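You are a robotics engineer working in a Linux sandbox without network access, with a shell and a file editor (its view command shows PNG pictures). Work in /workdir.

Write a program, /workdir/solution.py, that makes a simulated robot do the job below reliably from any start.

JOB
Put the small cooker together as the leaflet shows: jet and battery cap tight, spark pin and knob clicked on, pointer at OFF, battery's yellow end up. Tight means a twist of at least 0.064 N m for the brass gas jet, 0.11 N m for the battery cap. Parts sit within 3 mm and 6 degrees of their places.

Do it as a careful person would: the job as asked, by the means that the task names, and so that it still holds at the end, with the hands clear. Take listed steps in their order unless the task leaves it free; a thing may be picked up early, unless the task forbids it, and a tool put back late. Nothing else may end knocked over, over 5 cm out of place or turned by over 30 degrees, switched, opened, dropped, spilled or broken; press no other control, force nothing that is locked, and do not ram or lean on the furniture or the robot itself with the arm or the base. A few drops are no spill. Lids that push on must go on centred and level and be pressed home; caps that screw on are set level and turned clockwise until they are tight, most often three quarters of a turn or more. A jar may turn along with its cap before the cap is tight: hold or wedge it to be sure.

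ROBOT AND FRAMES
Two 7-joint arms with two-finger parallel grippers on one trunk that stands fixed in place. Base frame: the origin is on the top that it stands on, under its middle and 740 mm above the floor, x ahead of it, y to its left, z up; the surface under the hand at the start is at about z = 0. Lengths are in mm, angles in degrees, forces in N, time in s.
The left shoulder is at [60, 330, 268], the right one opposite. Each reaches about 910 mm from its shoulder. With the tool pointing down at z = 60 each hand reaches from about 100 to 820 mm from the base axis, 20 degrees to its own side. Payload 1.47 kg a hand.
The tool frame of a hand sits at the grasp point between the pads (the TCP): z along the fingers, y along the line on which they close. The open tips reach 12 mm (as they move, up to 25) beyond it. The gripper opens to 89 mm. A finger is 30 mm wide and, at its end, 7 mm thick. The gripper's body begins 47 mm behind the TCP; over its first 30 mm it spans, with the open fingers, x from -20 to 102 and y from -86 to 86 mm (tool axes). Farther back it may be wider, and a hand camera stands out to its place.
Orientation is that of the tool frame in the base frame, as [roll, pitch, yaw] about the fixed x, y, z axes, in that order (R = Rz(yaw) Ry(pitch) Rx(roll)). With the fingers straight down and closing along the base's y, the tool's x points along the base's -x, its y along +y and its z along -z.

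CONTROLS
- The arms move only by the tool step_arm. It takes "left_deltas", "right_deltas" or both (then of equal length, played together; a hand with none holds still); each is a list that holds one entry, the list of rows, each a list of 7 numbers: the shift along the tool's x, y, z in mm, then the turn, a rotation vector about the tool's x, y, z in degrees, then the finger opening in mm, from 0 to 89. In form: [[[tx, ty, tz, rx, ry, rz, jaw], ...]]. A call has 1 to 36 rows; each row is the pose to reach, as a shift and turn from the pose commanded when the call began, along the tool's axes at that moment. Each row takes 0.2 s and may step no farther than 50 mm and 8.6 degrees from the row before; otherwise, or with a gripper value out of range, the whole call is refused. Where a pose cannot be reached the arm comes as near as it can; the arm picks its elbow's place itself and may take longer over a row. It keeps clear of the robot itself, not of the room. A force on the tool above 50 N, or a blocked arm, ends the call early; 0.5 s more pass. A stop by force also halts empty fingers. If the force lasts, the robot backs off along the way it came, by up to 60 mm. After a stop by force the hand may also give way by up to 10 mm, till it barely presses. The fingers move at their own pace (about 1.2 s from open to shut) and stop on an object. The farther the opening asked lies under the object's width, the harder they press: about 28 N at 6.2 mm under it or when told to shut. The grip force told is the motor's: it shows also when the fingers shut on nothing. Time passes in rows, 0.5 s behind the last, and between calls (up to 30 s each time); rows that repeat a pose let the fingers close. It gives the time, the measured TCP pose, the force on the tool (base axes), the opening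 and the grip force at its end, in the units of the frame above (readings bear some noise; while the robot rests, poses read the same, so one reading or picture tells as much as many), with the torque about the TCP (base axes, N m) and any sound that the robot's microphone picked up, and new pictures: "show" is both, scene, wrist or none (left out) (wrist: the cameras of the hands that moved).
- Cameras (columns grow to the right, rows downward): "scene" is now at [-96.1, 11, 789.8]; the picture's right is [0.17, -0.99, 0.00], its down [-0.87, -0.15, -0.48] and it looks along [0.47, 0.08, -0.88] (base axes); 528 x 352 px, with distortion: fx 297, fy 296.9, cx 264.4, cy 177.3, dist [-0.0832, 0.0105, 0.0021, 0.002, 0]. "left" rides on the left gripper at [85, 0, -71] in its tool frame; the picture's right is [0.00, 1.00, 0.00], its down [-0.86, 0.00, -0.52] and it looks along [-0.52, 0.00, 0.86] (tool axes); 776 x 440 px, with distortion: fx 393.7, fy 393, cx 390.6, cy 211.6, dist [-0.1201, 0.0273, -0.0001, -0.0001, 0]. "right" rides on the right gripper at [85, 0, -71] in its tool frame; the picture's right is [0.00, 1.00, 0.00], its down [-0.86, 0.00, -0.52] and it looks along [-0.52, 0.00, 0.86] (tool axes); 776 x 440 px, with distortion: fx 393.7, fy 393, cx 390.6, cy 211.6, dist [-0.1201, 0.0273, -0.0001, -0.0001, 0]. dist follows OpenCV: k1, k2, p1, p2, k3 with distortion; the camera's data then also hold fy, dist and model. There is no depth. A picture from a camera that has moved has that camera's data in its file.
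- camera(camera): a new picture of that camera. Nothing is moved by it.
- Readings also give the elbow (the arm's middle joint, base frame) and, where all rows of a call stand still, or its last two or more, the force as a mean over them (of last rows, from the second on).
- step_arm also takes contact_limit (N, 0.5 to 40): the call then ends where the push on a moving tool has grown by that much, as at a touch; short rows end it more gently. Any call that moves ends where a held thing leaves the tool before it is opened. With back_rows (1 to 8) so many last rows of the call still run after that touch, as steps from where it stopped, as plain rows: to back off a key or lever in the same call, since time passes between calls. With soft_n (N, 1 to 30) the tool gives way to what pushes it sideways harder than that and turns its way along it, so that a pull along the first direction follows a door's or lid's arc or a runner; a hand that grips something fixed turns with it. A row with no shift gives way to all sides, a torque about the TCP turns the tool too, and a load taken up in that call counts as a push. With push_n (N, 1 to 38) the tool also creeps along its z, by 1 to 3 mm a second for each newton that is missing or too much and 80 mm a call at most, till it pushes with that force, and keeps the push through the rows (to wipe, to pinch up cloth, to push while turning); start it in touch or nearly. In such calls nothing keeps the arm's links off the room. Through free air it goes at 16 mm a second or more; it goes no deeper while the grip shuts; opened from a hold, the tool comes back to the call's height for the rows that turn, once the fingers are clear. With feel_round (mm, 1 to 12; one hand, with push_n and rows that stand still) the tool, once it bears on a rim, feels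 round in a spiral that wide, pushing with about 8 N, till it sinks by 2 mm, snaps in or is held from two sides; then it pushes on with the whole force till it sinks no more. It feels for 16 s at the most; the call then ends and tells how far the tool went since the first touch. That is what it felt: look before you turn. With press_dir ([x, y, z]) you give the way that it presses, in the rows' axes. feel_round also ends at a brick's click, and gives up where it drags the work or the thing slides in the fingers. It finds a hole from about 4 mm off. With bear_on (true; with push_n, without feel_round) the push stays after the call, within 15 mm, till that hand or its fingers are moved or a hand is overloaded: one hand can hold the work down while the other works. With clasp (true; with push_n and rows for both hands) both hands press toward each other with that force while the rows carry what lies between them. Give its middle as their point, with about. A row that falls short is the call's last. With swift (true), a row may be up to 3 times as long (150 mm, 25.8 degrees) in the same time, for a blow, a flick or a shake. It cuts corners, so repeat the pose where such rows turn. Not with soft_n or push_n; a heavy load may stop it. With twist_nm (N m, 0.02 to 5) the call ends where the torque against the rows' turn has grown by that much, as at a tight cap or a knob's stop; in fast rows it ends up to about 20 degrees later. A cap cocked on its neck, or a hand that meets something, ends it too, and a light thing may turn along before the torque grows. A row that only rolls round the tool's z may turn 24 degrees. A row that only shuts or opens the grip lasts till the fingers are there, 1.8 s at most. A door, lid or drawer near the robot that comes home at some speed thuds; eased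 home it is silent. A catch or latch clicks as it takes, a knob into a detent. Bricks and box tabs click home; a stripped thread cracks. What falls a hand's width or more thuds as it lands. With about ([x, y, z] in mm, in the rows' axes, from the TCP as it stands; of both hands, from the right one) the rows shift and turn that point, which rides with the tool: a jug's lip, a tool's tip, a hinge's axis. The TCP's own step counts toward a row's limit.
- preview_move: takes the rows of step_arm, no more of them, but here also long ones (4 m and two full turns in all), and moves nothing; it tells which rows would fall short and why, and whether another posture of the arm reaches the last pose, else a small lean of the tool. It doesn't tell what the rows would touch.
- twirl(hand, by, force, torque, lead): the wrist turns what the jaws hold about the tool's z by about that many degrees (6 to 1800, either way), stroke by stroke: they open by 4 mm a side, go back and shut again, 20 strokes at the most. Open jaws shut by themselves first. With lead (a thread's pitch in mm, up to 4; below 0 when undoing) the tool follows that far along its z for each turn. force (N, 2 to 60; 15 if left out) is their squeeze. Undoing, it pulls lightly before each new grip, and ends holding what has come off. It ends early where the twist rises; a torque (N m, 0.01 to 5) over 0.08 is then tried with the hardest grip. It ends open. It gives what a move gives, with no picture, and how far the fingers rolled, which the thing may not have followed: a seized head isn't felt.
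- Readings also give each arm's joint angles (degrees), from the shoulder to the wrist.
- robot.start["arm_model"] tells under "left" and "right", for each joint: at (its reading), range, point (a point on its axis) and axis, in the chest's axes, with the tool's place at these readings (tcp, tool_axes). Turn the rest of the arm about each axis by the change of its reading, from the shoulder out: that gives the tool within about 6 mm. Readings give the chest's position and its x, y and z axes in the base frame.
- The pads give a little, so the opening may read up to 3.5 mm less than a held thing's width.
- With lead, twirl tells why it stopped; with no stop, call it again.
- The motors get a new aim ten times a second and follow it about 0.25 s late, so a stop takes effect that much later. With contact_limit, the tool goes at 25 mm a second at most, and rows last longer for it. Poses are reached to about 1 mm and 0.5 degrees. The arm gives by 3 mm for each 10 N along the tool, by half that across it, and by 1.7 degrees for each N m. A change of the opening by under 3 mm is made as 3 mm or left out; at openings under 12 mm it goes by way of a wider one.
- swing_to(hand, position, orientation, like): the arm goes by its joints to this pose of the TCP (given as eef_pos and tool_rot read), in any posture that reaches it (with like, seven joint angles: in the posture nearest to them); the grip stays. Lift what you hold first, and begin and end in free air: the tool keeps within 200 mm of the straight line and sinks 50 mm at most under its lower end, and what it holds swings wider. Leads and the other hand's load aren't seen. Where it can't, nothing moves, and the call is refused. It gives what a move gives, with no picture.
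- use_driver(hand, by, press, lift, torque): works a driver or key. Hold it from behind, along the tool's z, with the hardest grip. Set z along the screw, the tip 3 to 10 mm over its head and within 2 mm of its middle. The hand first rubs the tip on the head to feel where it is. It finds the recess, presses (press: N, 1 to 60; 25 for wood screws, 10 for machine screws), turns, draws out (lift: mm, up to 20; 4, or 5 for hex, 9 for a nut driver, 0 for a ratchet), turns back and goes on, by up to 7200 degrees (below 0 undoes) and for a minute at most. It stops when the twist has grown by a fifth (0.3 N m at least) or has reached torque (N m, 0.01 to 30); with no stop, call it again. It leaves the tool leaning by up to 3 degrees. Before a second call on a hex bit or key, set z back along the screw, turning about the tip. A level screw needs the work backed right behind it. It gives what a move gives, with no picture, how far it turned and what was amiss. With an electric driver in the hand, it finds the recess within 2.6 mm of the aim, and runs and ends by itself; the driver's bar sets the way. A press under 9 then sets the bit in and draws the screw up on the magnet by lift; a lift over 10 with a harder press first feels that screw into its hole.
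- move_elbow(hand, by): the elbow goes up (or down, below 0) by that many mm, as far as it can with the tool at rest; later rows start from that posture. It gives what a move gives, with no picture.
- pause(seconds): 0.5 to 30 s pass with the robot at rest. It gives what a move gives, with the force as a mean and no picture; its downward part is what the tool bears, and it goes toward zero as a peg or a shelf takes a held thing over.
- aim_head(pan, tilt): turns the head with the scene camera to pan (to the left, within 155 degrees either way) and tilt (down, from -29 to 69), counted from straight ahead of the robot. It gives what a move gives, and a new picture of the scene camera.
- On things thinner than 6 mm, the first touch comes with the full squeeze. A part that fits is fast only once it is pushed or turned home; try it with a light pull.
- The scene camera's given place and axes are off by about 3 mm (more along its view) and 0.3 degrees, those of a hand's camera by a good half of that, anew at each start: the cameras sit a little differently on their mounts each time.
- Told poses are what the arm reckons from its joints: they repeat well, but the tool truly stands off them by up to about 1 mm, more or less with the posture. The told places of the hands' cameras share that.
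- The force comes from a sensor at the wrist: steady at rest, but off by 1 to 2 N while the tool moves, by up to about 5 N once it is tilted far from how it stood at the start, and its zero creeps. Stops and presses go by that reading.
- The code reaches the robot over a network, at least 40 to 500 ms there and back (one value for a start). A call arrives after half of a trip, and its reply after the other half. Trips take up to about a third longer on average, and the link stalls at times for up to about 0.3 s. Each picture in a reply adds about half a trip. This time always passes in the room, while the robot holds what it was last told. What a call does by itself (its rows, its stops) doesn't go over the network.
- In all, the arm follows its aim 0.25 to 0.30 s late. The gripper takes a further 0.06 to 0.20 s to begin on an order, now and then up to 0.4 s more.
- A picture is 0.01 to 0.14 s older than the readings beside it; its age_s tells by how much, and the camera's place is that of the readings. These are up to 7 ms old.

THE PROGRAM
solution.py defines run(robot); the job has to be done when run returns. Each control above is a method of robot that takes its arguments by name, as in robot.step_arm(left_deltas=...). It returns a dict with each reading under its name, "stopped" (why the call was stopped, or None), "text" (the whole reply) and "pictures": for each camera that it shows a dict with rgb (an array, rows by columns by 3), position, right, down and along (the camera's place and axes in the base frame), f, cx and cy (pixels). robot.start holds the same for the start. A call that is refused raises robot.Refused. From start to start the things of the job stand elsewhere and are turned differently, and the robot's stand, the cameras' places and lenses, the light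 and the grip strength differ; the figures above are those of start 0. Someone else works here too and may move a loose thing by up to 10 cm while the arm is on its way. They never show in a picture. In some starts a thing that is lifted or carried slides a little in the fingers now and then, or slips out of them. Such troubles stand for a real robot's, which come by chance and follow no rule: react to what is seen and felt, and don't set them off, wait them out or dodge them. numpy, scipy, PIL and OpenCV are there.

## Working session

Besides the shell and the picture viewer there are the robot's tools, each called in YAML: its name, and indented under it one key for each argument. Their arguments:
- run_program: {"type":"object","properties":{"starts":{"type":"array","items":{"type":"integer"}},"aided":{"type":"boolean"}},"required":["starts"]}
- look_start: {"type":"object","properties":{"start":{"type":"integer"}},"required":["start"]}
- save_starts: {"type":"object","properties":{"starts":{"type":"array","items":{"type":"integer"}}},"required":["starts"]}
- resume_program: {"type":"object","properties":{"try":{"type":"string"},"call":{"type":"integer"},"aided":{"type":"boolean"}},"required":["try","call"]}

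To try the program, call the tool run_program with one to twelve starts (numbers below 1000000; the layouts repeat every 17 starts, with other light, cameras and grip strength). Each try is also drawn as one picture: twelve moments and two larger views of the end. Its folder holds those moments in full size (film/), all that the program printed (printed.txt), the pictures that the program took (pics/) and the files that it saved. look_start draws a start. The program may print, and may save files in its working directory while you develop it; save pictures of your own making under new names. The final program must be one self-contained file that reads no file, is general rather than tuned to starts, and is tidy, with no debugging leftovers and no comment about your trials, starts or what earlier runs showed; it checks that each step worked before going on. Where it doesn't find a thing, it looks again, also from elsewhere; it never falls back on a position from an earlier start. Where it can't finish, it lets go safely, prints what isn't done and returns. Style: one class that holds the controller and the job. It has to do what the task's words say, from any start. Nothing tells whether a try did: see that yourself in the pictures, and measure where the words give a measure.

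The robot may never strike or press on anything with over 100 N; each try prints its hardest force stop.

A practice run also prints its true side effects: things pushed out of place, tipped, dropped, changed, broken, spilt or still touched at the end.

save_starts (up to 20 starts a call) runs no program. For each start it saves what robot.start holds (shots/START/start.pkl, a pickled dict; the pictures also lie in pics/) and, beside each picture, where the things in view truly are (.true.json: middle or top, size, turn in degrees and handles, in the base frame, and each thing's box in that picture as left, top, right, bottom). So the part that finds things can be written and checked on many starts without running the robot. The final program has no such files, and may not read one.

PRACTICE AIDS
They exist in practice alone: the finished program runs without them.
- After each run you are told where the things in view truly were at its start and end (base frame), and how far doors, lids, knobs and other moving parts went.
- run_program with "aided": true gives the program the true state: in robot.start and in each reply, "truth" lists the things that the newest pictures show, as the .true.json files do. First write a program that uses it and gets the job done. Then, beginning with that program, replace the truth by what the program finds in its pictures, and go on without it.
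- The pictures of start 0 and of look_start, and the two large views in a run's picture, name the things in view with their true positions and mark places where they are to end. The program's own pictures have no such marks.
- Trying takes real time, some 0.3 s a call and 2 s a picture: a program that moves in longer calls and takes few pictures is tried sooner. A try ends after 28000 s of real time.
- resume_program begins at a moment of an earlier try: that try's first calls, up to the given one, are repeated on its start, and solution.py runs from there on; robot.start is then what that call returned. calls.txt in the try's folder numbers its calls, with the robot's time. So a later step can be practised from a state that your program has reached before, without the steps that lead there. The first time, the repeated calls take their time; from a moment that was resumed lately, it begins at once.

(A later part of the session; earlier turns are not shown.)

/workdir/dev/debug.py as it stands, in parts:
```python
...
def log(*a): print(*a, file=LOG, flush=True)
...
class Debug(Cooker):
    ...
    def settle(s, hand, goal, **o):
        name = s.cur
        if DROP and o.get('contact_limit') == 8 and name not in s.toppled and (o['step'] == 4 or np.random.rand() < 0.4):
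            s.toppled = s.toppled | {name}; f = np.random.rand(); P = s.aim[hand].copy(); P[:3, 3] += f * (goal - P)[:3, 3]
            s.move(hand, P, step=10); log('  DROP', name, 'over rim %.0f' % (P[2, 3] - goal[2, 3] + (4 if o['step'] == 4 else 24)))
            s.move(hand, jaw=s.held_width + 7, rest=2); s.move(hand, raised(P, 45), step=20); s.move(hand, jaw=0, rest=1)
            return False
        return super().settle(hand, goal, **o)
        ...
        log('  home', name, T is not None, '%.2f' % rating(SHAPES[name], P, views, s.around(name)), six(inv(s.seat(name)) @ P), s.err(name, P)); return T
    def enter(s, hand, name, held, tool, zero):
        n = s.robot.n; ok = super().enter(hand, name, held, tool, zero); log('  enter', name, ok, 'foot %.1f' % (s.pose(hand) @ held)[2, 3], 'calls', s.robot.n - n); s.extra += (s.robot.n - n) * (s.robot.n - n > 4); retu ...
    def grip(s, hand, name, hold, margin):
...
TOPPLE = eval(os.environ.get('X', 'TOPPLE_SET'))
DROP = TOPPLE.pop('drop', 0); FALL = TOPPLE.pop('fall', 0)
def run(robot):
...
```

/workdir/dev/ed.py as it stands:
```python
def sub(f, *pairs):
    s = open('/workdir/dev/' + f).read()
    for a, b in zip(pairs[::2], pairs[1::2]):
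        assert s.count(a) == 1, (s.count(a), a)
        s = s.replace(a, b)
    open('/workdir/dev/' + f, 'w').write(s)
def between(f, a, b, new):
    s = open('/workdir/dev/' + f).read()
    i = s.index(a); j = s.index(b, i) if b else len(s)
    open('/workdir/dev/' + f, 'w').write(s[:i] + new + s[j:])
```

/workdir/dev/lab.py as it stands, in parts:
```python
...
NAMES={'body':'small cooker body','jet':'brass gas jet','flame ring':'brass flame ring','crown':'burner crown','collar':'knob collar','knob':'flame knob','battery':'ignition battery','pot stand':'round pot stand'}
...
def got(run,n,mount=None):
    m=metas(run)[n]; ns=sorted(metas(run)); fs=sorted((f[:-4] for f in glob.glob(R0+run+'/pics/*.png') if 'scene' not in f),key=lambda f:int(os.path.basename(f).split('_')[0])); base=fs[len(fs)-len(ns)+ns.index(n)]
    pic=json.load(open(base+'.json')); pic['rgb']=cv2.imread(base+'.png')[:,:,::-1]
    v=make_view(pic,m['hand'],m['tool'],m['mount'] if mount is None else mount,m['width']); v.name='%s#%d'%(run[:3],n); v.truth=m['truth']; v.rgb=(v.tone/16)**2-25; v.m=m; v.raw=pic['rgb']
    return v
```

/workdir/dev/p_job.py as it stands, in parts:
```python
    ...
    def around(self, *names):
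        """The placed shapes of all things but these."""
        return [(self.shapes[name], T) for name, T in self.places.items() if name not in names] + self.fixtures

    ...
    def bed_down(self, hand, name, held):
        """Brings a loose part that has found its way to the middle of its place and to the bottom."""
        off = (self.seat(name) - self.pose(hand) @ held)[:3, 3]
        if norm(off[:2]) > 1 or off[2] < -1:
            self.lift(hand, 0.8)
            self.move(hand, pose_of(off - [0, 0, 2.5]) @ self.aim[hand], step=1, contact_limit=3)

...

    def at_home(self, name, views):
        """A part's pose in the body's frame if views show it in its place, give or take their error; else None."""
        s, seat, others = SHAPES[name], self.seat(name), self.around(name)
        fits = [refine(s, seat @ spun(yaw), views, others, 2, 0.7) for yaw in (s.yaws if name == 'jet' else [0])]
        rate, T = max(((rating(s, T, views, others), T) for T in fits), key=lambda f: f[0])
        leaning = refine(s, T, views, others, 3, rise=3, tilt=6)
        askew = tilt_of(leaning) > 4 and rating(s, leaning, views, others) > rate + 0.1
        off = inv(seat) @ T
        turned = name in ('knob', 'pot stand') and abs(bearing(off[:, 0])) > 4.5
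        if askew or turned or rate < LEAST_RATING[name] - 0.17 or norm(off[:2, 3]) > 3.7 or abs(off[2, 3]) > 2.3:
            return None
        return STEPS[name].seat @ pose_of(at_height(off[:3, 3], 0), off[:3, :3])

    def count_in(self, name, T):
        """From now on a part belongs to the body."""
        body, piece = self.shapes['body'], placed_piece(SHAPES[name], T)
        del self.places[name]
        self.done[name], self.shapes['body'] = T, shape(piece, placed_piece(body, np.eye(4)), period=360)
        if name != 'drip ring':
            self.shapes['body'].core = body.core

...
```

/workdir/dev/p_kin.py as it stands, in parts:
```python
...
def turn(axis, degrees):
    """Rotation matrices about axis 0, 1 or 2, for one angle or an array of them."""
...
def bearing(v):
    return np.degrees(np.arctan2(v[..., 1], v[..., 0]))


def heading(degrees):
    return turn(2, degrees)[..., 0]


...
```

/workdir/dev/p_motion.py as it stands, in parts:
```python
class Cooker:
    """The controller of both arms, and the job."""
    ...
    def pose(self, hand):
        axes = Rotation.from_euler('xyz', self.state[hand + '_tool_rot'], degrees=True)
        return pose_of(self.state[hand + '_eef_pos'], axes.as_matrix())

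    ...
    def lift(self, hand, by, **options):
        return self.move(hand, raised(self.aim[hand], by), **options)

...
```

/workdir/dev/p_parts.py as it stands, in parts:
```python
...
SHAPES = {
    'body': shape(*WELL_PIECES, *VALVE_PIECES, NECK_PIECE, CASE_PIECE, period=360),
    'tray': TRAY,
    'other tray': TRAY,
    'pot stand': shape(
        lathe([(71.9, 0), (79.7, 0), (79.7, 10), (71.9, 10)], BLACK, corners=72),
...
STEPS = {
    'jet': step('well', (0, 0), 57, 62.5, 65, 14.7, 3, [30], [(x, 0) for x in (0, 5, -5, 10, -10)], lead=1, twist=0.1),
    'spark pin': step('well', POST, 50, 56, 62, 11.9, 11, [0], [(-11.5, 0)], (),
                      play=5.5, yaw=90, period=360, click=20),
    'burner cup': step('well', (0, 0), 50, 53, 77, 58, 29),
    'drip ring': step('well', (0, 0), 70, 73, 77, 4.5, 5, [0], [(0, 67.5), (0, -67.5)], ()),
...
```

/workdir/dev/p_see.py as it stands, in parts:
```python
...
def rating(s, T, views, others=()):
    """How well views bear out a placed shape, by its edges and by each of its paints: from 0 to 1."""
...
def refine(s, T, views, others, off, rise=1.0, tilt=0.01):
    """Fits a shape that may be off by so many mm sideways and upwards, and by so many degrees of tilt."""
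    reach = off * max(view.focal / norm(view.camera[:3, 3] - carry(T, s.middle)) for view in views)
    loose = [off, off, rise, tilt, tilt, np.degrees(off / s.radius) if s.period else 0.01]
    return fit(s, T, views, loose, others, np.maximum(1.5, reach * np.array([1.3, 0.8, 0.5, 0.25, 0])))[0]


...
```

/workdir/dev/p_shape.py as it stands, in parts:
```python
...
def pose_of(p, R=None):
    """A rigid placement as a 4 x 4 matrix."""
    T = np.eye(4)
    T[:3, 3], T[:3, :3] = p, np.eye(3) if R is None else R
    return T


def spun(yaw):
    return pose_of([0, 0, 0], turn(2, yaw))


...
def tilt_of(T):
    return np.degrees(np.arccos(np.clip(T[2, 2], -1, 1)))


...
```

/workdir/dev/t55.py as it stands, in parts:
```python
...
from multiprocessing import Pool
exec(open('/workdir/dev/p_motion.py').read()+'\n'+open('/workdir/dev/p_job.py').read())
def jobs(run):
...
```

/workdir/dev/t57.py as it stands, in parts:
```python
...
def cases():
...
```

```bash
cd /workdir/dev; python3 - <<'E'
from ed import sub
sub('p_job.py', '''    def at_home(self, name, views):
''', '''    def perched(self, name, views):
        """The best rating of a flat part among the placements in which one side of it hangs on its seat's rim."""
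        s, step, seat, others = SHAPES[name], STEPS[name], self.seat(name), self.around(name)
        lean = min(7, np.degrees((step.rim - step.seated) / s.radius / 2))
        tipped = pose_of([0, 0, 0.9 * s.radius * np.radians(lean)], turn(0, lean))
        fits = [refine(s, seat @ spun(yaw) @ tipped @ spun(-yaw), views, others, 2, tilt=lean / 3)
                for yaw in range(0, 360, 45)]
        return max((rating(s, T, views, others) for T in fits if T[2, 3] > seat[2, 3] + 1.5), default=0)

    def at_home(self, name, views):
''')
sub('p_job.py', '''        fits = [refine(s, seat @ spun(yaw), views, others, 2, 0.7) for yaw in (s.yaws if name == 'jet' else [0])]
''', '''        fits = [refine(s, seat @ spun(yaw), views, others, off, 0.7)
                for yaw in (s.yaws if name == 'jet' else [0]) for off in (2, 3)]
''')
sub('p_job.py', '''        askew = tilt_of(leaning) > 4 and rating(s, leaning, views, others) > rate + 0.1
''', '''        askew = (tilt_of(leaning) > 4 and rating(s, leaning, views, others) > rate + 0.1
                 or s.height < s.radius and self.perched(name, views) > rate + 0.02)
''')
E
cat > t61.py <<'E'
from lab import *
for f in ('p_motion.py','p_job.py'): exec(open(D+f).read()) if f=='x' else None
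exec(open(D+'p_motion.py').read()+open(D+'p_job.py').read())
from t57 import cases
from multiprocessing import Pool
def cooker(m):
    c=Cooker.__new__(Cooker); c.places=dict(m['places']); c.done={}; c.shapes=dict(SHAPES); c.fixtures=[]
    for k,T in m['done'].items(): c.places[k]=None; c.count_in(k,T)
    return c
class Spy(Cooker): pass
def one(c):
    run,n,name,ok,r,tt=c
    try: v=got(run,n)
    except Exception as e: return None
    k=cooker(v.m); s=SHAPES[name]; T=k.at_home(name,[v]); others=k.around(name)
    rate=max(rating(s,refine(s,k.seat(name),[v],others,o,.7),[v],others) for o in (2,3))
    t=v.m['truth'][NAMES.get(name,name)]
    return run,n,name,ok,tt,t['centre'][2],T is not None,round(rate,2),round(k.perched(name,[v])-rate,2) if s.height<s.radius else -1
if __name__=='__main__':
    with Pool(2) as p: res=[r for r in p.map(one,list(cases())) if r]
    for name in STEPS:
        R=[r for r in res if r[2]==name]; print(name,len(R),'gain of accepted',sorted(r[-1] for r in R if r[6])[-4:],'rate',sorted(r[-2] for r in R if r[6])[:4])
        for r in R:
            if r[4] or not r[6] or r[3]=='False': print('    ',r)
E
time OMP_NUM_THREADS=1 OPENBLAS_NUM_THREADS=1 timeout 570 python3 t61.py
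```

```text
jet 85 gain of accepted [-1, -1, -1, -1] rate [np.float64(0.47), np.float64(0.48), np.float64(0.48), np.float64(0.5)]
spark pin 70 gain of accepted [-1, -1, -1, -1] rate [np.float64(0.51), np.float64(0.52), np.float64(0.52), np.float64(0.53)]
burner cup 81 gain of accepted [-1, -1, -1, -1] rate [np.float64(0.68), np.float64(0.69), np.float64(0.69), np.float64(0.69)]
drip ring 73 gain of accepted [np.float64(-0.11), np.float64(-0.1), np.float64(-0.09), np.float64(-0.09)] rate [np.float64(0.59), np.float64(0.6), np.float64(0.61), np.float64(0.62)]
     ('038_start108', 228, 'drip ring', 'True', 2, 78.0, False, np.float64(0.64), np.float64(0.08))
     ('046_start129', 324, 'drip ring', 'True', 3, 80.0, False, np.float64(0.5), np.float64(0.11))
     ('046_start133', 398, 'drip ring', 'False', 3, 80.0, False, np.float64(0.54), np.float64(0.03))
     ('046_start139', 395, 'drip ring', 'True', 2, 79.0, False, np.float64(0.67), np.float64(0.11))
     ('046_start148', 357, 'drip ring', 'True', 2, 78.0, False, np.float64(0.51), np.float64(0.04))
flame ring 72 gain of accepted [np.float64(-0.06), np.float64(-0.05), np.float64(0.0), np.float64(0.0)] rate [np.float64(0.68), np.float64(0.72), np.float64(0.73), np.float64(0.73)]
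     ('034_start11', 303, 'flame ring', 'True', 7, 97.0, False, np.float64(0.57), np.float64(0.24))
     ('047_start206', 464, 'flame ring', 'False', 0, 60.0, False, np.float64(0.22), np.float64(-0.0))
     ('047_start210', 865, 'flame ring', 'False', 0, 60.0, False, np.float64(0.15), np.float64(0.02))
     ('047_start212', 577, 'flame ring', 'False', 0, 60.0, False, np.float64(0.2), np.float64(-0.01))
     ('047_start216', 603, 'flame ring', 'False', 0, 60.0, False, np.float64(0.18), np.float64(0.03))
     ('047_start218', 457, 'flame ring', 'False', 0, 60.0, False, np.float64(0.14), np.float64(-0.0))
crown 70 gain of accepted [np.float64(-0.04), np.float64(-0.03), np.float64(-0.03), np.float64(0.0)] rate [np.float64(0.44), np.float64(0.52), np.float64(0.52), np.float64(0.56)]
     ('047_start210', 994, 'crown', 'False', 27, 81.0, False, np.float64(0.14), np.float64(-0.05))
     ('047_start212', 942, 'crown', 'False', 0, 84.0, False, np.float64(0.2), np.float64(-0.02))
     ('047_start216', 803, 'crown', 'False', 0, 84.0, False, np.float64(0.2), np.float64(0.04))
     ('047_start218', 599, 'crown', 'False', 1, 84.0, False, np.float64(0.19), np.float64(0.01))
collar 65 gain of accepted [np.float64(-0.22), np.float64(-0.22), np.float64(-0.13), np.float64(-0.12)] rate [np.float64(0.82), np.float64(0.83), np.float64(0.84), np.float64(0.84)]
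knob 65 gain of accepted [-1, -1, -1, -1] rate [np.float64(0.45), np.float64(0.52), np.float64(0.53), np.float64(0.54)]
battery 73 gain of accepted [-1, -1, -1, -1] rate [np.float64(0.27), np.float64(0.66), np.float64(0.67), np.float64(0.68)]
battery cap 84 gain of accepted [-1, -1, -1, -1] rate [np.float64(0.44), np.float64(0.45), np.float64(0.45), np.float64(0.49)]
pot stand 67 gain of accepted [np.float64(-0.17), np.float64(-0.16), np.float64(-0.14), np.float64(-0.13)] rate [np.float64(0.51), np.float64(0.52), np.float64(0.53), np.float64(0.54)]
     ('046_start133', 694, 'pot stand', 'True', 5, 101.0, False, np.float64(0.32), np.float64(0.43))
     ('046_start148', 715, 'pot stand', 'False', 6, 103.0, False, np.float64(0.21), np.float64(0.26))
     ('046_start148', 731, 'pot stand', 'False', 6, 103.0, False, np.float64(0.22), np.float64(0.27))
real	3m25.340s
user	6m29.077s
sys	0m6.824s
```

```bash
cd /workdir/dev; sed -i 's/self.perched(name, views) > rate + 0.02)/self.perched(name, views) > rate)/' p_job.py; TOP="{'drop':1,'burner cup':0,'drip ring':0,'pot stand':0}" ./mk
```

```text
(no output)
```

run_program:
  starts: [129,133,139,148,108,306,307,308,309,311,312,314]
  aided: true

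```text
start 129: the program ran to its end; ended at 502 s after 292 calls; force stops 0; side effects: none; picture: runs/057_start129/film.png
truly, at the start (base frame, mm): small cooker body middle [308.0, -127.0, 45.0], turned 22.0 degrees; burner cup middle [253.0, 268.0, 25.0], turned -90.0 degrees; drip ring middle [372.0, -394.0, 10.0], turned 74.0 degrees; brass flame ring middle [87.0, 200.0, 10.0], turned 180.0 degrees; burner crown middle [253.0, 108.0, 13.0], turned -90.0 degrees; round pot stand middle [398.0, 190.0, 29.0], turned -90.0 degrees; knob collar middle [231.0, -370.0, 9.0], turned 102.0 degrees; ignition battery middle [448.0, -531.0, 29.0], turned -92.0 degrees; brass gas jet middle [308.0, -527.0, 14.0], turned 88.0 degrees; spark pin middle [378.0, -529.0, 26.0], turned 88.0 degrees; flame knob middle [224.0, -450.0, 18.0], turned 49.0 degrees; battery cap middle [243.0, -525.0, 17.0], turned 88.0 degrees; leaflet middle [618.0, -115.0, 133.0], turned -90.0 degrees; burner tray middle [353.0, 190.0, 7.0], turned -90.0 degrees
truly, at the end (base frame, mm): small cooker body middle [308.0, -127.0, 45.0], turned 22.0 degrees; burner cup middle [255.0, -148.0, 71.0], turned -48.0 degrees; drip ring middle [254.0, -147.0, 76.0], turned 104.0 degrees; brass flame ring middle [87.0, 200.0, 10.0], turned 180.0 degrees; burner crown middle [253.0, 108.0, 13.0], turned -90.0 degrees; round pot stand middle [255.0, -147.0, 95.0], turned -158.0 degrees; knob collar middle [231.0, -370.0, 9.0], turned 102.0 degrees; ignition battery middle [448.0, -531.0, 29.0], turned -92.0 degrees; brass gas jet middle [308.0, -527.0, 14.0], turned 88.0 degrees; spark pin middle [378.0, -529.0, 26.0], turned 88.0 degrees; flame knob middle [224.0, -450.0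, 18.0], turned 49.0 degrees; battery cap middle [243.0, -525.0, 17.0], turned 88.0 degrees; fittings tray middle [350.0, -443.0, 9.0], turned -92.0 degrees; burner tray middle [353.0, 190.0, 7.0], turned -90.0 degrees
burner cup tries 2 felt 0
drip ring tries 2 felt 0
pot stand tries 2 felt 0
done 3 calls 292 elbow gap 312 fold 172 real 700

start 133: the program ran to its end; ended at 413 s after 243 calls; force stops 0; side effects: none; picture: runs/057_start133/film.png
truly, at the start (base frame, mm): small cooker body middle [357.0, 167.0, 45.0], turned 97.0 degrees; burner cup middle [85.0, 641.0, 21.0], turned 64.0 degrees; drip ring middle [408.0, -126.0, 10.0], turned -90.0 degrees; brass flame ring middle [62.0, 506.0, 10.0], turned -178.0 degrees; burner crown middle [253.0, 408.0, 13.0], turned -90.0 degrees; round pot stand middle [398.0, 490.0, 29.0], turned -90.0 degrees; knob collar middle [289.0, -90.0, 9.0], turned 48.0 degrees; ignition battery middle [454.0, -241.0, 29.0], turned -90.0 degrees; brass gas jet middle [314.0, -242.0, 14.0], turned 90.0 degrees; spark pin middle [384.0, -241.0, 26.0], turned 90.0 degrees; flame knob middle [231.0, -178.0, 18.0], turned 108.0 degrees; battery cap middle [249.0, -242.0, 17.0], turned 90.0 degrees; burner tray middle [353.0, 490.0, 7.0], turned -90.0 degrees; fittings tray middle [353.0, -157.0, 9.0], turned -90.0 degrees; leaflet middle [626.0, 173.0, 133.0], turned -89.0 degrees
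truly, at the end (base frame, mm): small cooker body middle [357.0, 167.0, 45.0], turned 97.0 degrees; burner cup middle [364.0, 109.0, 71.0], turned 48.0 degrees; drip ring middle [365.0, 109.0, 76.0], turned -60.0 degrees; brass flame ring middle [62.0, 506.0, 10.0], turned -178.0 degrees; burner crown middle [253.0, 408.0, 13.0], turned -90.0 degrees; round pot stand middle [365.0, 110.0, 95.0], turned -173.0 degrees; knob collar middle [289.0, -90.0, 9.0], turned 48.0 degrees; ignition battery middle [454.0, -241.0, 29.0], turned -90.0 degrees; brass gas jet middle [314.0, -242.0, 14.0], turned 90.0 degrees; spark pin middle [384.0, -241.0, 26.0], turned 90.0 degrees; flame knob middle [231.0, -178.0, 18.0], turned 108.0 degrees; battery cap middle [249.0, -242.0, 17.0], turned 90.0 degrees; burner tray middle [353.0, 490.0, 7.0], turned -90.0 degrees; fittings tray middle [353.0, -157.0, 9.0], turned -90.0 degrees; leaflet middle [626.0, 173.0, 133.0], turned -89.0 degrees
burner cup tries 2 felt 0
slid drip ring [1.  0.8 6.9] 2
drip ring tries 2 felt 0
pot stand tries 2 felt 0
done 3 calls 243 elbow gap 135 fold 163 real 650

start 139: the program ran to its end; ended at 1109 s after 443 calls; force stops 0; side effects: none; picture: runs/057_start139/film.png
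truly, at the start (base frame, mm): small cooker body middle [285.0, -123.0, 45.0], turned -93.0 degrees; burner cup middle [132.0, 210.0, 21.0], turned 166.0 degrees; drip ring middle [385.0, -427.0, 10.0], turned -96.0 degrees; brass flame ring middle [218.0, 339.0, 12.0], turned 40.0 degrees; burner crown middle [253.0, 108.0, 13.0], turned -90.0 degrees; round pot stand middle [398.0, 190.0, 29.0], turned -90.0 degrees; knob collar middle [250.0, -372.0, 9.0], turned -96.0 degrees; ignition battery middle [419.0, -546.0, 29.0], turned -96.0 degrees; brass gas jet middle [279.0, -533.0, 14.0], turned 84.0 degrees; spark pin middle [349.0, -540.0, 26.0], turned 84.0 degrees; flame knob middle [242.0, -454.0, 18.0], turned -46.0 degrees; battery cap middle [215.0, -527.0, 17.0], turned 84.0 degrees; leaflet middle [616.0, -114.0, 133.0], turned -90.0 degrees; burner tray middle [353.0, 190.0, 7.0], turned -90.0 degrees; fittings tray middle [327.0, -452.0, 9.0], turned -96.0 degrees
truly, at the end (base frame, mm): small cooker body middle [285.0, -123.0, 45.0], turned -93.0 degrees; burner cup middle [292.0, -49.0, 73.0], turned -97.0 degrees; drip ring middle [288.0, -65.0, 76.0], turned -95.0 degrees; brass flame ring middle [218.0, 339.0, 12.0], turned 40.0 degrees; burner crown middle [253.0, 108.0, 13.0], turned -90.0 degrees; round pot stand middle [289.0, -65.0, 95.0], turned -94.0 degrees; knob collar middle [250.0, -372.0, 9.0], turned -96.0 degrees; ignition battery middle [419.0, -546.0, 29.0], turned -96.0 degrees; brass gas jet middle [279.0, -533.0, 14.0], turned 84.0 degrees; spark pin middle [349.0, -540.0, 26.0], turned 84.0 degrees; flame knob middle [242.0, -454.0, 18.0], turned -46.0 degrees; battery cap middle [214.0, -527.0, 17.0], turned 84.0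 degrees; fittings tray middle [327.0, -452.0, 9.0], turned -96.0 degrees; burner tray middle [353.0, 190.0, 7.0], turned -90.0 degrees
FAILED the burner cup would not go into its place
drip ring tries 2 felt 0
pot stand tries 2 felt 0
done 3 calls 443 elbow gap 394 fold 174 real 1250

start 148: the program ran to its end; ended at 387 s after 228 calls; force stops 0; side effects: none; picture: runs/057_start148/film.png
truly, at the start (base frame, mm): small cooker body middle [248.0, 85.0, 45.0], turned -171.0 degrees; drip ring middle [358.0, -210.0, 10.0], turned -90.0 degrees; brass flame ring middle [197.0, 398.0, 14.0], turned -90.0 degrees; burner crown middle [197.0, 324.0, 13.0], turned -90.0 degrees; round pot stand middle [343.0, 405.0, 29.0], turned -90.0 degrees; knob collar middle [182.0, -160.0, 9.0], turned 23.0 degrees; ignition battery middle [403.0, -325.0, 29.0], turned -90.0 degrees; brass gas jet middle [263.0, -325.0, 14.0], turned 90.0 degrees; spark pin middle [333.0, -325.0, 26.0], turned 90.0 degrees; flame knob middle [218.0, -250.0, 18.0], turned -40.0 degrees; battery cap middle [198.0, -325.0, 17.0], turned 90.0 degrees; fittings tray middle [303.0, -240.0, 9.0], turned -90.0 degrees; leaflet middle [571.0, 72.0, 133.0], turned -92.0 degrees; burner tray middle [298.0, 405.0, 7.0], turned -90.0 degrees
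truly, at the end (base frame, mm): small cooker body middle [248.0, 85.0, 45.0], turned -171.0 degrees; burner cup middle [305.0, 94.0, 71.0], turned 67.0 degrees; drip ring middle [304.0, 94.0, 76.0], turned -60.0 degrees; brass flame ring middle [197.0, 398.0, 14.0], turned -90.0 degrees; burner crown middle [197.0, 324.0, 13.0], turned -90.0 degrees; round pot stand middle [304.0, 94.0, 95.0], turned -171.0 degrees; knob collar middle [182.0, -160.0, 9.0], turned 23.0 degrees; ignition battery middle [403.0, -325.0, 29.0], turned -90.0 degrees; brass gas jet middle [263.0, -325.0, 14.0], turned 90.0 degrees; spark pin middle [333.0, -325.0, 26.0], turned 90.0 degrees; flame knob middle [218.0, -250.0, 18.0], turned -40.0 degrees; battery cap middle [198.0, -325.0, 17.0], turned 90.0 degrees; burner tray middle [298.0, 405.0, 7.0], turned -90.0 degrees; fittings tray middle [303.0, -240.0, 9.0], turned -90.0 degrees
burner cup tries 2 felt 0
drip ring tries 2 felt 0
pot stand tries 2 felt 0
done 3 calls 228 elbow gap 224 fold 175 real 613

start 108: the program ran to its end; ended at 406 s after 249 calls; force stops 0; side effects: none; picture: runs/057_start108/film.png
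truly, at the start (base frame, mm): small cooker body middle [262.0, 134.0, 45.0], turned -170.0 degrees; drip ring middle [408.0, -110.0, 10.0], turned -90.0 degrees; brass flame ring middle [253.0, 482.0, 14.0], turned -90.0 degrees; burner crown middle [253.0, 408.0, 13.0], turned -90.0 degrees; round pot stand middle [398.0, 490.0, 29.0], turned -90.0 degrees; knob collar middle [242.0, -74.0, 9.0], turned -1.0 degrees; ignition battery middle [453.0, -225.0, 29.0], turned -90.0 degrees; brass gas jet middle [313.0, -225.0, 14.0], turned 90.0 degrees; spark pin middle [383.0, -225.0, 26.0], turned 90.0 degrees; flame knob middle [283.0, -152.0, 18.0], turned 39.0 degrees; battery cap middle [248.0, -225.0, 17.0], turned 90.0 degrees; leaflet middle [618.0, 185.0, 133.0], turned -90.0 degrees; fittings tray middle [353.0, -140.0, 9.0], turned -90.0 degrees; burner tray middle [353.0, 490.0, 7.0], turned -90.0 degrees
truly, at the end (base frame, mm): small cooker body middle [262.0, 134.0, 45.0], turned -170.0 degrees; burner cup middle [319.0, 144.0, 71.0], turned 82.0 degrees; drip ring middle [318.0, 144.0, 76.0], turned -121.0 degrees; brass flame ring middle [253.0, 482.0, 14.0], turned -90.0 degrees; burner crown middle [253.0, 408.0, 13.0], turned -90.0 degrees; round pot stand middle [318.0, 143.0, 95.0], turned -170.0 degrees; knob collar middle [242.0, -74.0, 9.0], turned -1.0 degrees; ignition battery middle [453.0, -225.0, 29.0], turned -90.0 degrees; brass gas jet middle [313.0, -225.0, 14.0], turned 90.0 degrees; spark pin middle [383.0, -225.0, 26.0], turned 90.0 degrees; flame knob middle [283.0, -152.0, 18.0], turned 39.0 degrees; battery cap middle [248.0, -225.0, 17.0], turned 90.0 degrees; burner tray middle [353.0, 490.0, 7.0], turned -90.0 degrees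; fittings tray middle [353.0, -140.0, 9.0], turned -90.0 degrees; leaflet middle [618.0, 185.0, 133.0], turned -90.0 degrees
burner cup tries 2 felt 0
drip ring tries 4 felt 0
pot stand tries 2 felt 0
done 3 calls 249 elbow gap 135 fold 168 real 629

start 306: the program ran to its end; ended at 434 s after 254 calls; force stops 0; side effects: none; picture: runs/057_start306/film.png
truly, at the start (base frame, mm): small cooker body middle [281.0, 83.0, 45.0], turned -87.0 degrees; burner cup middle [224.0, 508.0, 25.0], turned -26.0 degrees; drip ring middle [380.0, -249.0, 10.0], turned -102.0 degrees; brass flame ring middle [222.0, 401.0, 14.0], turned 79.0 degrees; burner crown middle [238.0, 327.0, 13.0], turned -92.0 degrees; round pot stand middle [386.0, 403.0, 29.0], turned -92.0 degrees; knob collar middle [223.0, -148.0, 9.0], turned -176.0 degrees; ignition battery middle [400.0, -371.0, 29.0], turned -102.0 degrees; brass gas jet middle [263.0, -341.0, 14.0], turned 78.0 degrees; spark pin middle [332.0, -356.0, 26.0], turned 78.0 degrees; flame knob middle [235.0, -258.0, 18.0], turned -52.0 degrees; battery cap middle [200.0, -328.0, 17.0], turned 78.0 degrees; fittings tray middle [320.0, -267.0, 9.0], turned -102.0 degrees; leaflet middle [621.0, 71.0, 133.0], turned -87.0 degrees; burner tray middle [341.0, 405.0, 7.0], turned -92.0 degrees
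truly, at the end (base frame, mm): small cooker body middle [281.0, 83.0, 45.0], turned -87.0 degrees; burner cup middle [279.0, 140.0, 71.0], turned -53.0 degrees; drip ring middle [279.0, 139.0, 76.0], turned -54.0 degrees; brass flame ring middle [222.0, 401.0, 14.0], turned 79.0 degrees; burner crown middle [238.0, 327.0, 13.0], turned -92.0 degrees; round pot stand middle [279.0, 139.0, 95.0], turned -87.0 degrees; knob collar middle [223.0, -148.0, 9.0], turned -176.0 degrees; ignition battery middle [400.0, -371.0, 29.0], turned -102.0 degrees; brass gas jet middle [263.0, -341.0, 14.0], turned 78.0 degrees; spark pin middle [332.0, -356.0, 26.0], turned 78.0 degrees; flame knob middle [235.0, -258.0, 18.0], turned -52.0 degrees; battery cap middle [200.0, -328.0, 17.0], turned 78.0 degrees; burner tray middle [341.0, 405.0, 7.0], turned -92.0 degrees; fittings tray middle [320.0, -267.0, 9.0], turned -102.0 degrees
burner cup tries 3 felt 0
slid drip ring [0.6 0.8 5.3] 2
drip ring tries 3 felt 0
pot stand tries 2 felt 0
done 3 calls 254 elbow gap 237 fold 174 real 680

start 307: the program ran to its end; ended at 372 s after 236 calls; force stops 0; side effects: none; picture: runs/057_start307/film.png
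truly, at the start (base frame, mm): small cooker body middle [282.0, 131.0, 45.0], turned -84.0 degrees; drip ring middle [334.0, -160.0, 10.0], turned -87.0 degrees; round pot stand middle [348.0, 440.0, 29.0], turned -90.0 degrees; knob collar middle [195.0, -115.0, 9.0], turned -81.0 degrees; ignition battery middle [385.0, -272.0, 29.0], turned -87.0 degrees; brass gas jet middle [245.0, -279.0, 14.0], turned 93.0 degrees; spark pin middle [315.0, -276.0, 26.0], turned 93.0 degrees; flame knob middle [196.0, -206.0, 18.0], turned -37.0 degrees; battery cap middle [180.0, -282.0, 17.0], turned 93.0 degrees; leaflet middle [576.0, 82.0, 133.0], turned -89.0 degrees; burner tray middle [303.0, 440.0, 7.0], turned -90.0 degrees; fittings tray middle [281.0, -192.0, 9.0], turned -87.0 degrees
truly, at the end (base frame, mm): small cooker body middle [282.0, 131.0, 45.0], turned -84.0 degrees; burner cup middle [276.0, 188.0, 71.0], turned -154.0 degrees; drip ring middle [277.0, 188.0, 76.0], turned -102.0 degrees; brass flame ring middle [181.0, 435.0, 14.0], turned 69.0 degrees; burner crown middle [203.0, 358.0, 13.0], turned -90.0 degrees; round pot stand middle [276.0, 188.0, 95.0], turned -84.0 degrees; knob collar middle [195.0, -115.0, 9.0], turned -81.0 degrees; ignition battery middle [385.0, -272.0, 29.0], turned -87.0 degrees; brass gas jet middle [245.0, -279.0, 14.0], turned 93.0 degrees; spark pin middle [315.0, -276.0, 26.0], turned 93.0 degrees; flame knob middle [196.0, -206.0, 18.0], turned -37.0 degrees; battery cap middle [180.0, -282.0, 17.0], turned 93.0 degrees; burner tray middle [303.0, 440.0, 7.0], turned -90.0 degrees; fittings tray middle [281.0, -192.0, 9.0], turned -87.0 degrees; leaflet middle [576.0, 82.0, 133.0], turned -89.0 degrees
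burner cup tries 2 felt 0
drip ring tries 2 felt 0
pot stand tries 2 felt 0
done 3 calls 236 elbow gap 137 fold 168 real 615

start 308: the program ran to its end; ended at 453 s after 226 calls; force stops 0; side effects: none; picture: runs/057_start308/film.png
truly, at the start (base frame, mm): small cooker body middle [303.0, 30.0, 45.0], turned -12.0 degrees; burner cup middle [146.0, 473.0, 21.0], turned 136.0 degrees; drip ring middle [408.0, -260.0, 10.0], turned -90.0 degrees; brass flame ring middle [235.0, 361.0, 14.0], turned -80.0 degrees; burner crown middle [247.0, 288.0, 13.0], turned -80.0 degrees; round pot stand middle [376.0, 393.0, 29.0], turned -80.0 degrees; knob collar middle [232.0, -213.0, 9.0], turned 165.0 degrees; ignition battery middle [453.0, -375.0, 29.0], turned -90.0 degrees; brass gas jet middle [313.0, -375.0, 14.0], turned 90.0 degrees; spark pin middle [383.0, -375.0, 26.0], turned 90.0 degrees; flame knob middle [238.0, -297.0, 18.0], turned -106.0 degrees; battery cap middle [248.0, -375.0, 17.0], turned 90.0 degrees; fittings tray middle [353.0, -290.0, 9.0], turned -90.0 degrees; leaflet middle [627.0, 60.0, 133.0], turned -91.0 degrees
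truly, at the end (base frame, mm): small cooker body middle [303.0, 30.0, 45.0], turned -12.0 degrees; burner cup middle [246.0, 42.0, 71.0], turned -51.0 degrees; drip ring middle [247.0, 42.0, 76.0], turned -15.0 degrees; brass flame ring middle [235.0, 361.0, 14.0], turned -80.0 degrees; burner crown middle [247.0, 288.0, 13.0], turned -80.0 degrees; round pot stand middle [247.0, 42.0, 95.0], turned -102.0 degrees; knob collar middle [232.0, -213.0, 9.0], turned 165.0 degrees; ignition battery middle [453.0, -375.0, 29.0], turned -90.0 degrees; brass gas jet middle [313.0, -375.0, 14.0], turned 90.0 degrees; spark pin middle [383.0, -375.0, 26.0], turned 90.0 degrees; flame knob middle [238.0, -297.0, 18.0], turned -106.0 degrees; battery cap middle [248.0, -375.0, 17.0], turned 90.0 degrees; burner tray middle [332.0, 386.0, 7.0], turned -80.0 degrees; fittings tray middle [353.0, -290.0, 9.0], turned -90.0 degrees
burner cup tries 2 felt 0
drip ring tries 2 felt 0
pot stand tries 2 felt 0
done 3 calls 226 elbow gap 287 fold 162 real 675

start 309: the program ran to its end; ended at 704 s after 322 calls; force stops 0; side effects: none; picture: runs/057_start309/film.png
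truly, at the start (base frame, mm): small cooker body middle [285.0, -123.0, 45.0], turned -93.0 degrees; burner cup middle [132.0, 210.0, 21.0], turned 166.0 degrees; drip ring middle [385.0, -427.0, 10.0], turned -96.0 degrees; brass flame ring middle [218.0, 339.0, 12.0], turned 40.0 degrees; burner crown middle [253.0, 108.0, 13.0], turned -90.0 degrees; round pot stand middle [398.0, 190.0, 29.0], turned -90.0 degrees; knob collar middle [250.0, -372.0, 9.0], turned -96.0 degrees; ignition battery middle [419.0, -546.0, 29.0], turned -96.0 degrees; brass gas jet middle [279.0, -533.0, 14.0], turned 84.0 degrees; spark pin middle [349.0, -540.0, 26.0], turned 84.0 degrees; flame knob middle [242.0, -454.0, 18.0], turned -46.0 degrees; battery cap middle [215.0, -527.0, 17.0], turned 84.0 degrees; leaflet middle [616.0, -114.0, 133.0], turned -90.0 degrees
truly, at the end (base frame, mm): small cooker body middle [285.0, -123.0, 45.0], turned -93.0 degrees; burner cup middle [304.0, -65.0, 76.0], turned -109.0 degrees; drip ring middle [289.0, -65.0, 76.0], turned -110.0 degrees; brass flame ring middle [218.0, 339.0, 12.0], turned 40.0 degrees; burner crown middle [253.0, 108.0, 13.0], turned -90.0 degrees; round pot stand middle [288.0, -66.0, 95.0], turned -93.0 degrees; knob collar middle [250.0, -372.0, 9.0], turned -96.0 degrees; ignition battery middle [419.0, -546.0, 29.0], turned -96.0 degrees; brass gas jet middle [279.0, -533.0, 14.0], turned 84.0 degrees; spark pin middle [349.0, -540.0, 26.0], turned 84.0 degrees; flame knob middle [242.0, -454.0, 18.0], turned -46.0 degrees; battery cap middle [215.0, -527.0, 17.0], turned 84.0 degrees; fittings tray middle [327.0, -452.0, 9.0], turned -96.0 degrees; burner tray middle [353.0, 190.0, 7.0], turned -90.0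 degrees
FAILED the burner cup is not to be found
drip ring tries 2 felt 0
pot stand tries 2 felt 0
done 3 calls 322 elbow gap 393 fold 174 real 1142

start 311: the program ran to its end; ended at 471 s after 288 calls; force stops 0; side effects: none; picture: runs/057_start311/film.png
truly, at the start (base frame, mm): small cooker body middle [312.0, 97.0, 45.0], turned -15.0 degrees; burner cup middle [124.0, 553.0, 21.0], turned -43.0 degrees; drip ring middle [387.0, -180.0, 10.0], turned -85.0 degrees; brass flame ring middle [253.0, 432.0, 14.0], turned -90.0 degrees; burner crown middle [253.0, 358.0, 13.0], turned -90.0 degrees; round pot stand middle [398.0, 440.0, 29.0], turned -90.0 degrees; knob collar middle [222.0, -142.0, 9.0], turned 87.0 degrees; ignition battery middle [442.0, -291.0, 29.0], turned -85.0 degrees; brass gas jet middle [302.0, -303.0, 14.0], turned 95.0 degrees; spark pin middle [372.0, -297.0, 26.0], turned 95.0 degrees; flame knob middle [254.0, -255.0, 18.0], turned 13.0 degrees; battery cap middle [238.0, -309.0, 17.0], turned 95.0 degrees; fittings tray middle [335.0, -215.0, 9.0], turned -85.0 degrees; leaflet middle [628.0, 144.0, 133.0], turned -91.0 degrees
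truly, at the end (base frame, mm): small cooker body middle [312.0, 97.0, 45.0], turned -15.0 degrees; burner cup middle [257.0, 113.0, 71.0], turned -57.0 degrees; drip ring middle [256.0, 112.0, 76.0], turned -38.0 degrees; brass flame ring middle [253.0, 432.0, 14.0], turned -90.0 degrees; burner crown middle [253.0, 358.0, 13.0], turned -90.0 degrees; round pot stand middle [256.0, 111.0, 95.0], turned -105.0 degrees; knob collar middle [222.0, -142.0, 9.0], turned 87.0 degrees; ignition battery middle [442.0, -291.0, 29.0], turned -85.0 degrees; brass gas jet middle [302.0, -303.0, 14.0], turned 95.0 degrees; spark pin middle [372.0, -297.0, 26.0], turned 95.0 degrees; flame knob middle [254.0, -255.0, 18.0], turned 13.0 degrees; battery cap middle [238.0, -309.0, 17.0], turned 95.0 degrees; burner tray middle [353.0, 440.0, 7.0], turned -90.0 degrees; fittings tray middle [335.0, -215.0, 9.0], turned -85.0 degrees
burner cup tries 2 felt 0
drip ring tries 4 felt 0
pot stand tries 2 felt 0
done 3 calls 288 elbow gap 163 fold 176 real 695

start 312: the program ran to its end; ended at 361 s after 240 calls; force stops 0; side effects: none; picture: runs/057_start312/film.png
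truly, at the start (base frame, mm): small cooker body middle [262.0, 134.0, 45.0], turned -170.0 degrees; burner cup middle [61.0, 485.0, 21.0], turned -150.0 degrees; drip ring middle [408.0, -110.0, 10.0], turned -90.0 degrees; brass flame ring middle [253.0, 482.0, 14.0], turned -90.0 degrees; burner crown middle [253.0, 408.0, 13.0], turned -90.0 degrees; round pot stand middle [398.0, 490.0, 29.0], turned -90.0 degrees; knob collar middle [242.0, -74.0, 9.0], turned -1.0 degrees; ignition battery middle [453.0, -225.0, 29.0], turned -90.0 degrees; brass gas jet middle [313.0, -225.0, 14.0], turned 90.0 degrees; spark pin middle [383.0, -225.0, 26.0], turned 90.0 degrees; flame knob middle [283.0, -152.0, 18.0], turned 39.0 degrees; battery cap middle [248.0, -225.0, 17.0], turned 90.0 degrees; burner tray middle [353.0, 490.0, 7.0], turned -90.0 degrees; fittings tray middle [353.0, -140.0, 9.0], turned -90.0 degrees
truly, at the end (base frame, mm): small cooker body middle [262.0, 134.0, 45.0], turned -170.0 degrees; burner cup middle [318.0, 145.0, 71.0], turned -18.0 degrees; drip ring middle [318.0, 144.0, 76.0], turned -106.0 degrees; brass flame ring middle [253.0, 482.0, 14.0], turned -90.0 degrees; burner crown middle [253.0, 408.0, 13.0], turned -90.0 degrees; round pot stand middle [318.0, 144.0, 95.0], turned -170.0 degrees; knob collar middle [242.0, -74.0, 9.0], turned -1.0 degrees; ignition battery middle [453.0, -225.0, 29.0], turned -90.0 degrees; brass gas jet middle [313.0, -225.0, 14.0], turned 90.0 degrees; spark pin middle [383.0, -225.0, 26.0], turned 90.0 degrees; flame knob middle [283.0, -152.0, 18.0], turned 39.0 degrees; battery cap middle [248.0, -225.0, 17.0], turned 90.0 degrees; burner tray middle [353.0, 490.0, 7.0], turned -90.0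 degrees; fittings tray middle [353.0, -140.0, 9.0], turned -90.0 degrees; leaflet middle [618.0, 185.0, 133.0], turned -90.0 degrees
burner cup tries 2 felt 0
slid drip ring [-1.6 -0.7  5. ] 2
slid drip ring [-0.8 -0.8  5. ] 2
drip ring tries 3 felt 0
pot stand tries 2 felt 0
done 3 calls 240 elbow gap 134 fold 168 real 600

start 314: the program ran to its end; ended at 424 s after 232 calls; force stops 0; side effects: none; picture: runs/057_start314/film.png
truly, at the start (base frame, mm): small cooker body middle [215.0, 16.0, 45.0], turned -86.0 degrees; drip ring middle [332.0, -280.0, 10.0], turned -89.0 degrees; brass flame ring middle [180.0, 342.0, 14.0], turned 150.0 degrees; burner crown middle [200.0, 265.0, 13.0], turned -90.0 degrees; round pot stand middle [344.0, 348.0, 29.0], turned -90.0 degrees; knob collar middle [192.0, -240.0, 9.0], turned -89.0 degrees; ignition battery middle [379.0, -395.0, 29.0], turned -89.0 degrees; brass gas jet middle [239.0, -396.0, 14.0], turned 91.0 degrees; spark pin middle [309.0, -396.0, 26.0], turned 91.0 degrees; flame knob middle [223.0, -306.0, 18.0], turned 100.0 degrees; battery cap middle [174.0, -397.0, 17.0], turned 91.0 degrees; leaflet middle [570.0, -36.0, 133.0], turned -88.0 degrees; fittings tray middle [278.0, -311.0, 9.0], turned -89.0 degrees; burner tray middle [299.0, 348.0, 7.0], turned -90.0 degrees
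truly, at the end (base frame, mm): small cooker body middle [215.0, 16.0, 45.0], turned -86.0 degrees; burner cup middle [211.0, 74.0, 71.0], turned 27.0 degrees; drip ring middle [212.0, 74.0, 76.0], turned 29.0 degrees; brass flame ring middle [180.0, 342.0, 14.0], turned 150.0 degrees; burner crown middle [200.0, 265.0, 13.0], turned -90.0 degrees; round pot stand middle [212.0, 73.0, 95.0], turned -86.0 degrees; knob collar middle [192.0, -240.0, 9.0], turned -89.0 degrees; ignition battery middle [379.0, -395.0, 29.0], turned -89.0 degrees; brass gas jet middle [239.0, -396.0, 14.0], turned 91.0 degrees; spark pin middle [309.0, -396.0, 26.0], turned 91.0 degrees; flame knob middle [223.0, -306.0, 18.0], turned 100.0 degrees; battery cap middle [174.0, -397.0, 17.0], turned 91.0 degrees; burner tray middle [299.0, 348.0, 7.0], turned -90.0 degrees; fittings tray middle [278.0, -311.0, 9.0], turned -89.0 degrees
burner cup tries 2 felt 0
drip ring tries 3 felt 0
pot stand tries 2 felt 0
done 3 calls 232 elbow gap 245 fold 175 real 641
```

```bash
cd /workdir/runs; grep "home drip\|home pot" 057*/log.txt | grep -v "True.*truetilt 0" | cut -c1-150; cd ../dev; ./lg 57 139 "burner cup" 45; echo; ./lg 57 309 "burner cup" 22
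```

```text
STEP burner cup call 82 real 376
 plan burner cup m 0.8 to [288.7 -65.4 50. ] left [18. 0. 49.8] lean 22 cost 618 4.3s
 see burner cup 0.76 True [131.8 210.8 0.1] yaw-93.4 err [-0.2 0.8 0.1] tt 0 [86]
 see burner cup 0.70 True [131.9 210.6 0.2] yaw-93.4 err [-0.1 0.6 0.2] tt 0 [86, 88]
 see burner cup 0.65 True [131.9 210.6 0.2] yaw-93.4 err [-0.1 0.6 0.2] tt 0 [86, 88, 90]
 grip burner cup True
 held burner cup [18.5 0. 49.6] was [18.5 0. 49.6] lean [0. -0. -0.] err [0.3 0. 0.3] tt 0
 DROP burner cup over rim 61
 see burner cup 0.25 False [321.2 -58.4 50. ] yaw-93.4 LYING [293.0, -49.0, 73.0] yaw -100.0 tilt 66 [104]
 look_at [320.7 -58.8 50. ] {'burner cup': [0.35, np.float64(0.25)]}
 see burner cup 0.39 False [294.4 -49.5 50.2] yaw-168.4 LYING [293.0, -49.0, 73.0] yaw -100.0 tilt 66 [108, 111]
 see burner cup 0.13 False [315.7 -54.7 50.3] LYING [293.0, -49.0, 73.0] yaw -100.0 tilt 66 [108, 111]
 see burner cup 0.06 False [299.2 -52.5 50.5] LYING [293.0, -49.0, 73.0] yaw -100.0 tilt 66 [108, 111]
 look_at [292.4 -44.6 49.9] {'burner cup': [np.float64(0.25), np.float64(0.25)]}
 see burner cup 0.56 True [294.4 -49.3 49.6] yaw-168.4 LYING [293.0, -49.0, 73.0] yaw -100.0 tilt 66 [114, 117]
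 plan burner cup lies m 0.8 to [374.9 -15.4 79.6] None 0.0s
 plan burner cup lies m 0.8 to [260. 200. 4.] None 0.0s
 look_at [294.4 -49.3 49.6] {'burner cup': [0.35]}
 see burner cup 0.56 True [294.2 -49.3 49.3] yaw-168.5 LYING [293.0, -49.0, 73.0] yaw -100.0 tilt 66 [120, 123]
 plan burner cup lies m 0.3 to [374.9 -15.4 79.6] None 0.0s
 plan burner cup lies m 0.3 to [260. 200. 4.] None 0.0s
 see tray 0.83 True [327. -451.2 0.7] yaw84.3 [133, 136, 139, 142, 146, 149, 152, 155]
 see other tray 0.74 True [353.3 190. 0.9] yaw90.0 [133, 136, 139, 142, 146, 149, 152, 155]
 look_at [289.2 -24.8 49.3] {'burner cup': [0.35]}
 see burner cup 0.52 True [293.6 -49.1 49.5] yaw-167.1 LYING [293.0, -49.0, 73.0] yaw -99.0 tilt 66 [158, 161]
 plan burner cup lies m 0.3 to [374.9 -15.4 79.6] None 0.0s
 plan burner cup lies m 0.3 to [260. 200. 4.] None 0.0s
 see tray 0.81 True [327. -451.1 0.7] yaw84.3 [171, 174, 177, 180, 184, 187, 190, 193]
 see other tray 0.75 True [353.2 190.1 1.2] yaw90.1 [171, 174, 177, 180, 184, 187, 190, 193]
 look_at [288. -24.8 49.5] {'burner cup': [0.35]}
 see burner cup 0.52 True [293.3 -49.4 49.4] yaw-166.3 LYING [292.0, -49.0, 73.0] yaw -98.0 tilt 66 [196, 199]
 plan burner cup lies m 0.3 to [374.9 -15.4 79.6] None 0.0s
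 plan burner cup lies m 0.3 to [260. 200. 4.] None 0.0s
 see tray 0.72 True [353. 190.3 1.3] yaw90.2 [209, 212, 215, 218, 222, 225, 228, 231]
 see other tray 0.72 True [331.1 -451.8 0.5] yaw84.4 [209, 212, 215, 218, 222, 225, 228, 231]
 look_at [287.3 -25.1 49.4] {'burner cup': [0.35]}
 see burner cup 0.52 True [293.1 -49.2 49.3] yaw-165.8 LYING [292.0, -49.0, 73.0] yaw -97.0 tilt 66 [234, 237]
 plan burner cup lies m 0.3 to [374.9 -15.4 79.6] None 0.0s
 plan burner cup lies m 0.3 to [260. 200. 4.] None 0.0s
 see tray 0.79 True [326.9 -451.2 0.4] yaw84.3 [247, 250, 253, 256, 260, 263, 266, 269]
 see other tray 0.76 True [353. 190. 0.7] yaw90.3 [247, 250, 253, 256, 260, 263, 266, 269]
 look_at [287. -25. 49.3] {'burner cup': [0.35]}
 see burner cup 0.53 True [292.9 -49. 49.2] yaw-165.8 LYING [292.0, -49.0, 73.0] yaw -97.0 tilt 66 [272, 275]
 plan burner cup lies m 0.3 to [374.9 -15.4 79.6] None 0.0s
 plan burner cup lies m 0.3 to [260. 200. 4.] None 0.0s

STEP burner cup call 88 real 369
 plan burner cup m 0.8 to [289.1 -65.9 50. ] left [18. 0. 49.8] lean 22 cost 620 3.7s
 see burner cup 0.70 True [132.3 210.1 -0. ] yaw-93.4 err [0.3 0.1 -0. ] tt 0 [92]
 see burner cup 0.64 True [132.1 210.3 -0.1] yaw-93.4 err [0.1 0.3 -0.1] tt 0 [92, 94]
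 see burner cup 0.59 True [132.1 210.3 -0.1] yaw-93.4 err [0.1 0.3 -0.1] tt 0 [92, 94, 96]
 grip burner cup True
 held burner cup [18. 0. 49.4] was [17.4 0. 49.4] lean [0. -0. -0.] err [-0.3 -0.4 0.1] tt 0
 DROP burner cup over rim 55
 see burner cup 0.26 False [313.4 -54.4 49.6] LYING [304.0, -65.0, 76.0] yaw -109.0 tilt 56 [110]
 look_at [315.8 -60. 50. ] {'burner cup': [0.35, np.float64(0.31), np.float64(0.22), np.float64(0.21)]}
 see burner cup 0.31 False [300.6 -67.1 50.2] yaw-165.5 tilt8.0 LYING [304.0, -65.0, 76.0] yaw -109.0 tilt 56 [114, 117]
 see burner cup 0.23 False [299.6 -62.5 49.1] yaw-165.6 tilt8.3 LYING [304.0, -65.0, 76.0] yaw -109.0 tilt 56 [114, 117]
 see burner cup 0.13 False [303.6 -67.7 49.9] LYING [304.0, -65.0, 76.0] yaw -109.0 tilt 56 [114, 117]
 see burner cup 0.13 False [305.5 -54.8 49.7] LYING [304.0, -65.0, 76.0] yaw -109.0 tilt 56 [114, 117]
 see burner cup 0.12 False [291. -68.5 49.8] LYING [304.0, -65.0, 76.0] yaw -109.0 tilt 56 [114, 117]
 see burner cup 0.09 False [298.3 -78.3 50. ] LYING [304.0, -65.0, 76.0] yaw -109.0 tilt 56 [114, 117]
 see burner cup 0.09 False [296. -62.4 50.2] LYING [304.0, -65.0, 76.0] yaw -109.0 tilt 56 [114, 117]
 look_at [306.5 -1. 69.7] {'burner cup': [np.float64(0.31), np.float64(0.22)]}
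 look_at [301.8 -65.2 50.2] {'burner cup': [np.float64(0.42), np.float64(0.24), np.float64(0.22)]}
 see burner cup 0.34 False [305.3 -65.1 50. ] yaw-170.1 tilt4.8 LYING [304.0, -65.0, 76.0] yaw -109.0 tilt 56 [126, 129]
 see burner cup 0.30 False [306. -51.2 53.4] yaw-166.7 tilt2.0 LYING [304.0, -65.0, 76.0] yaw -109.0 tilt 56 [126, 129]
 see burner cup 0.15 False [309.3 -52.3 50.5] LYING [304.0, -65.0, 76.0] yaw -109.0 tilt 56 [126, 129]
```

```bash
cd /workdir/dev; python3 - <<'E'
from ed import sub
sub('debug.py', '''    def enter(s, hand, name, held, tool, zero):
''', '''    def bed_down(s, hand, name, held):
        if PERCH and name + '!' not in s.toppled: s.toppled = s.toppled | {name + '!'}; return
        return super().bed_down(hand, name, held)
    def enter(s, hand, name, held, tool, zero):
        if PERCH and name not in s.toppled:
            s.toppled = s.toppled | {name}; a = bearing(tool[:3, 3] - s.seat(name)[:3, 3]) + np.random.uniform(-50, 50) if name in ('drip ring', 'pot stand') else np.random.uniform(0, 360)
            d = heading(a) * np.random.uniform(2, 3.2); log('  PERCH', name, d)
            s.settle(hand, pose_of(d) @ s.aim[hand]); s.lift(hand, tool[2, 3] - 3 - s.pose(hand)[2, 3], step=1.5, contact_limit=2.5); return True
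''')
sub('debug.py', "FALL = TOPPLE.pop('fall', 0)", "FALL = TOPPLE.pop('fall', 0); PERCH = TOPPLE.pop('perch', 0)")
E
TOP="{'perch':1,'burner cup':0,'drip ring':0,'flame ring':0,'crown':0,'pot stand':0}" ./mk
```

```text
(no output)
```

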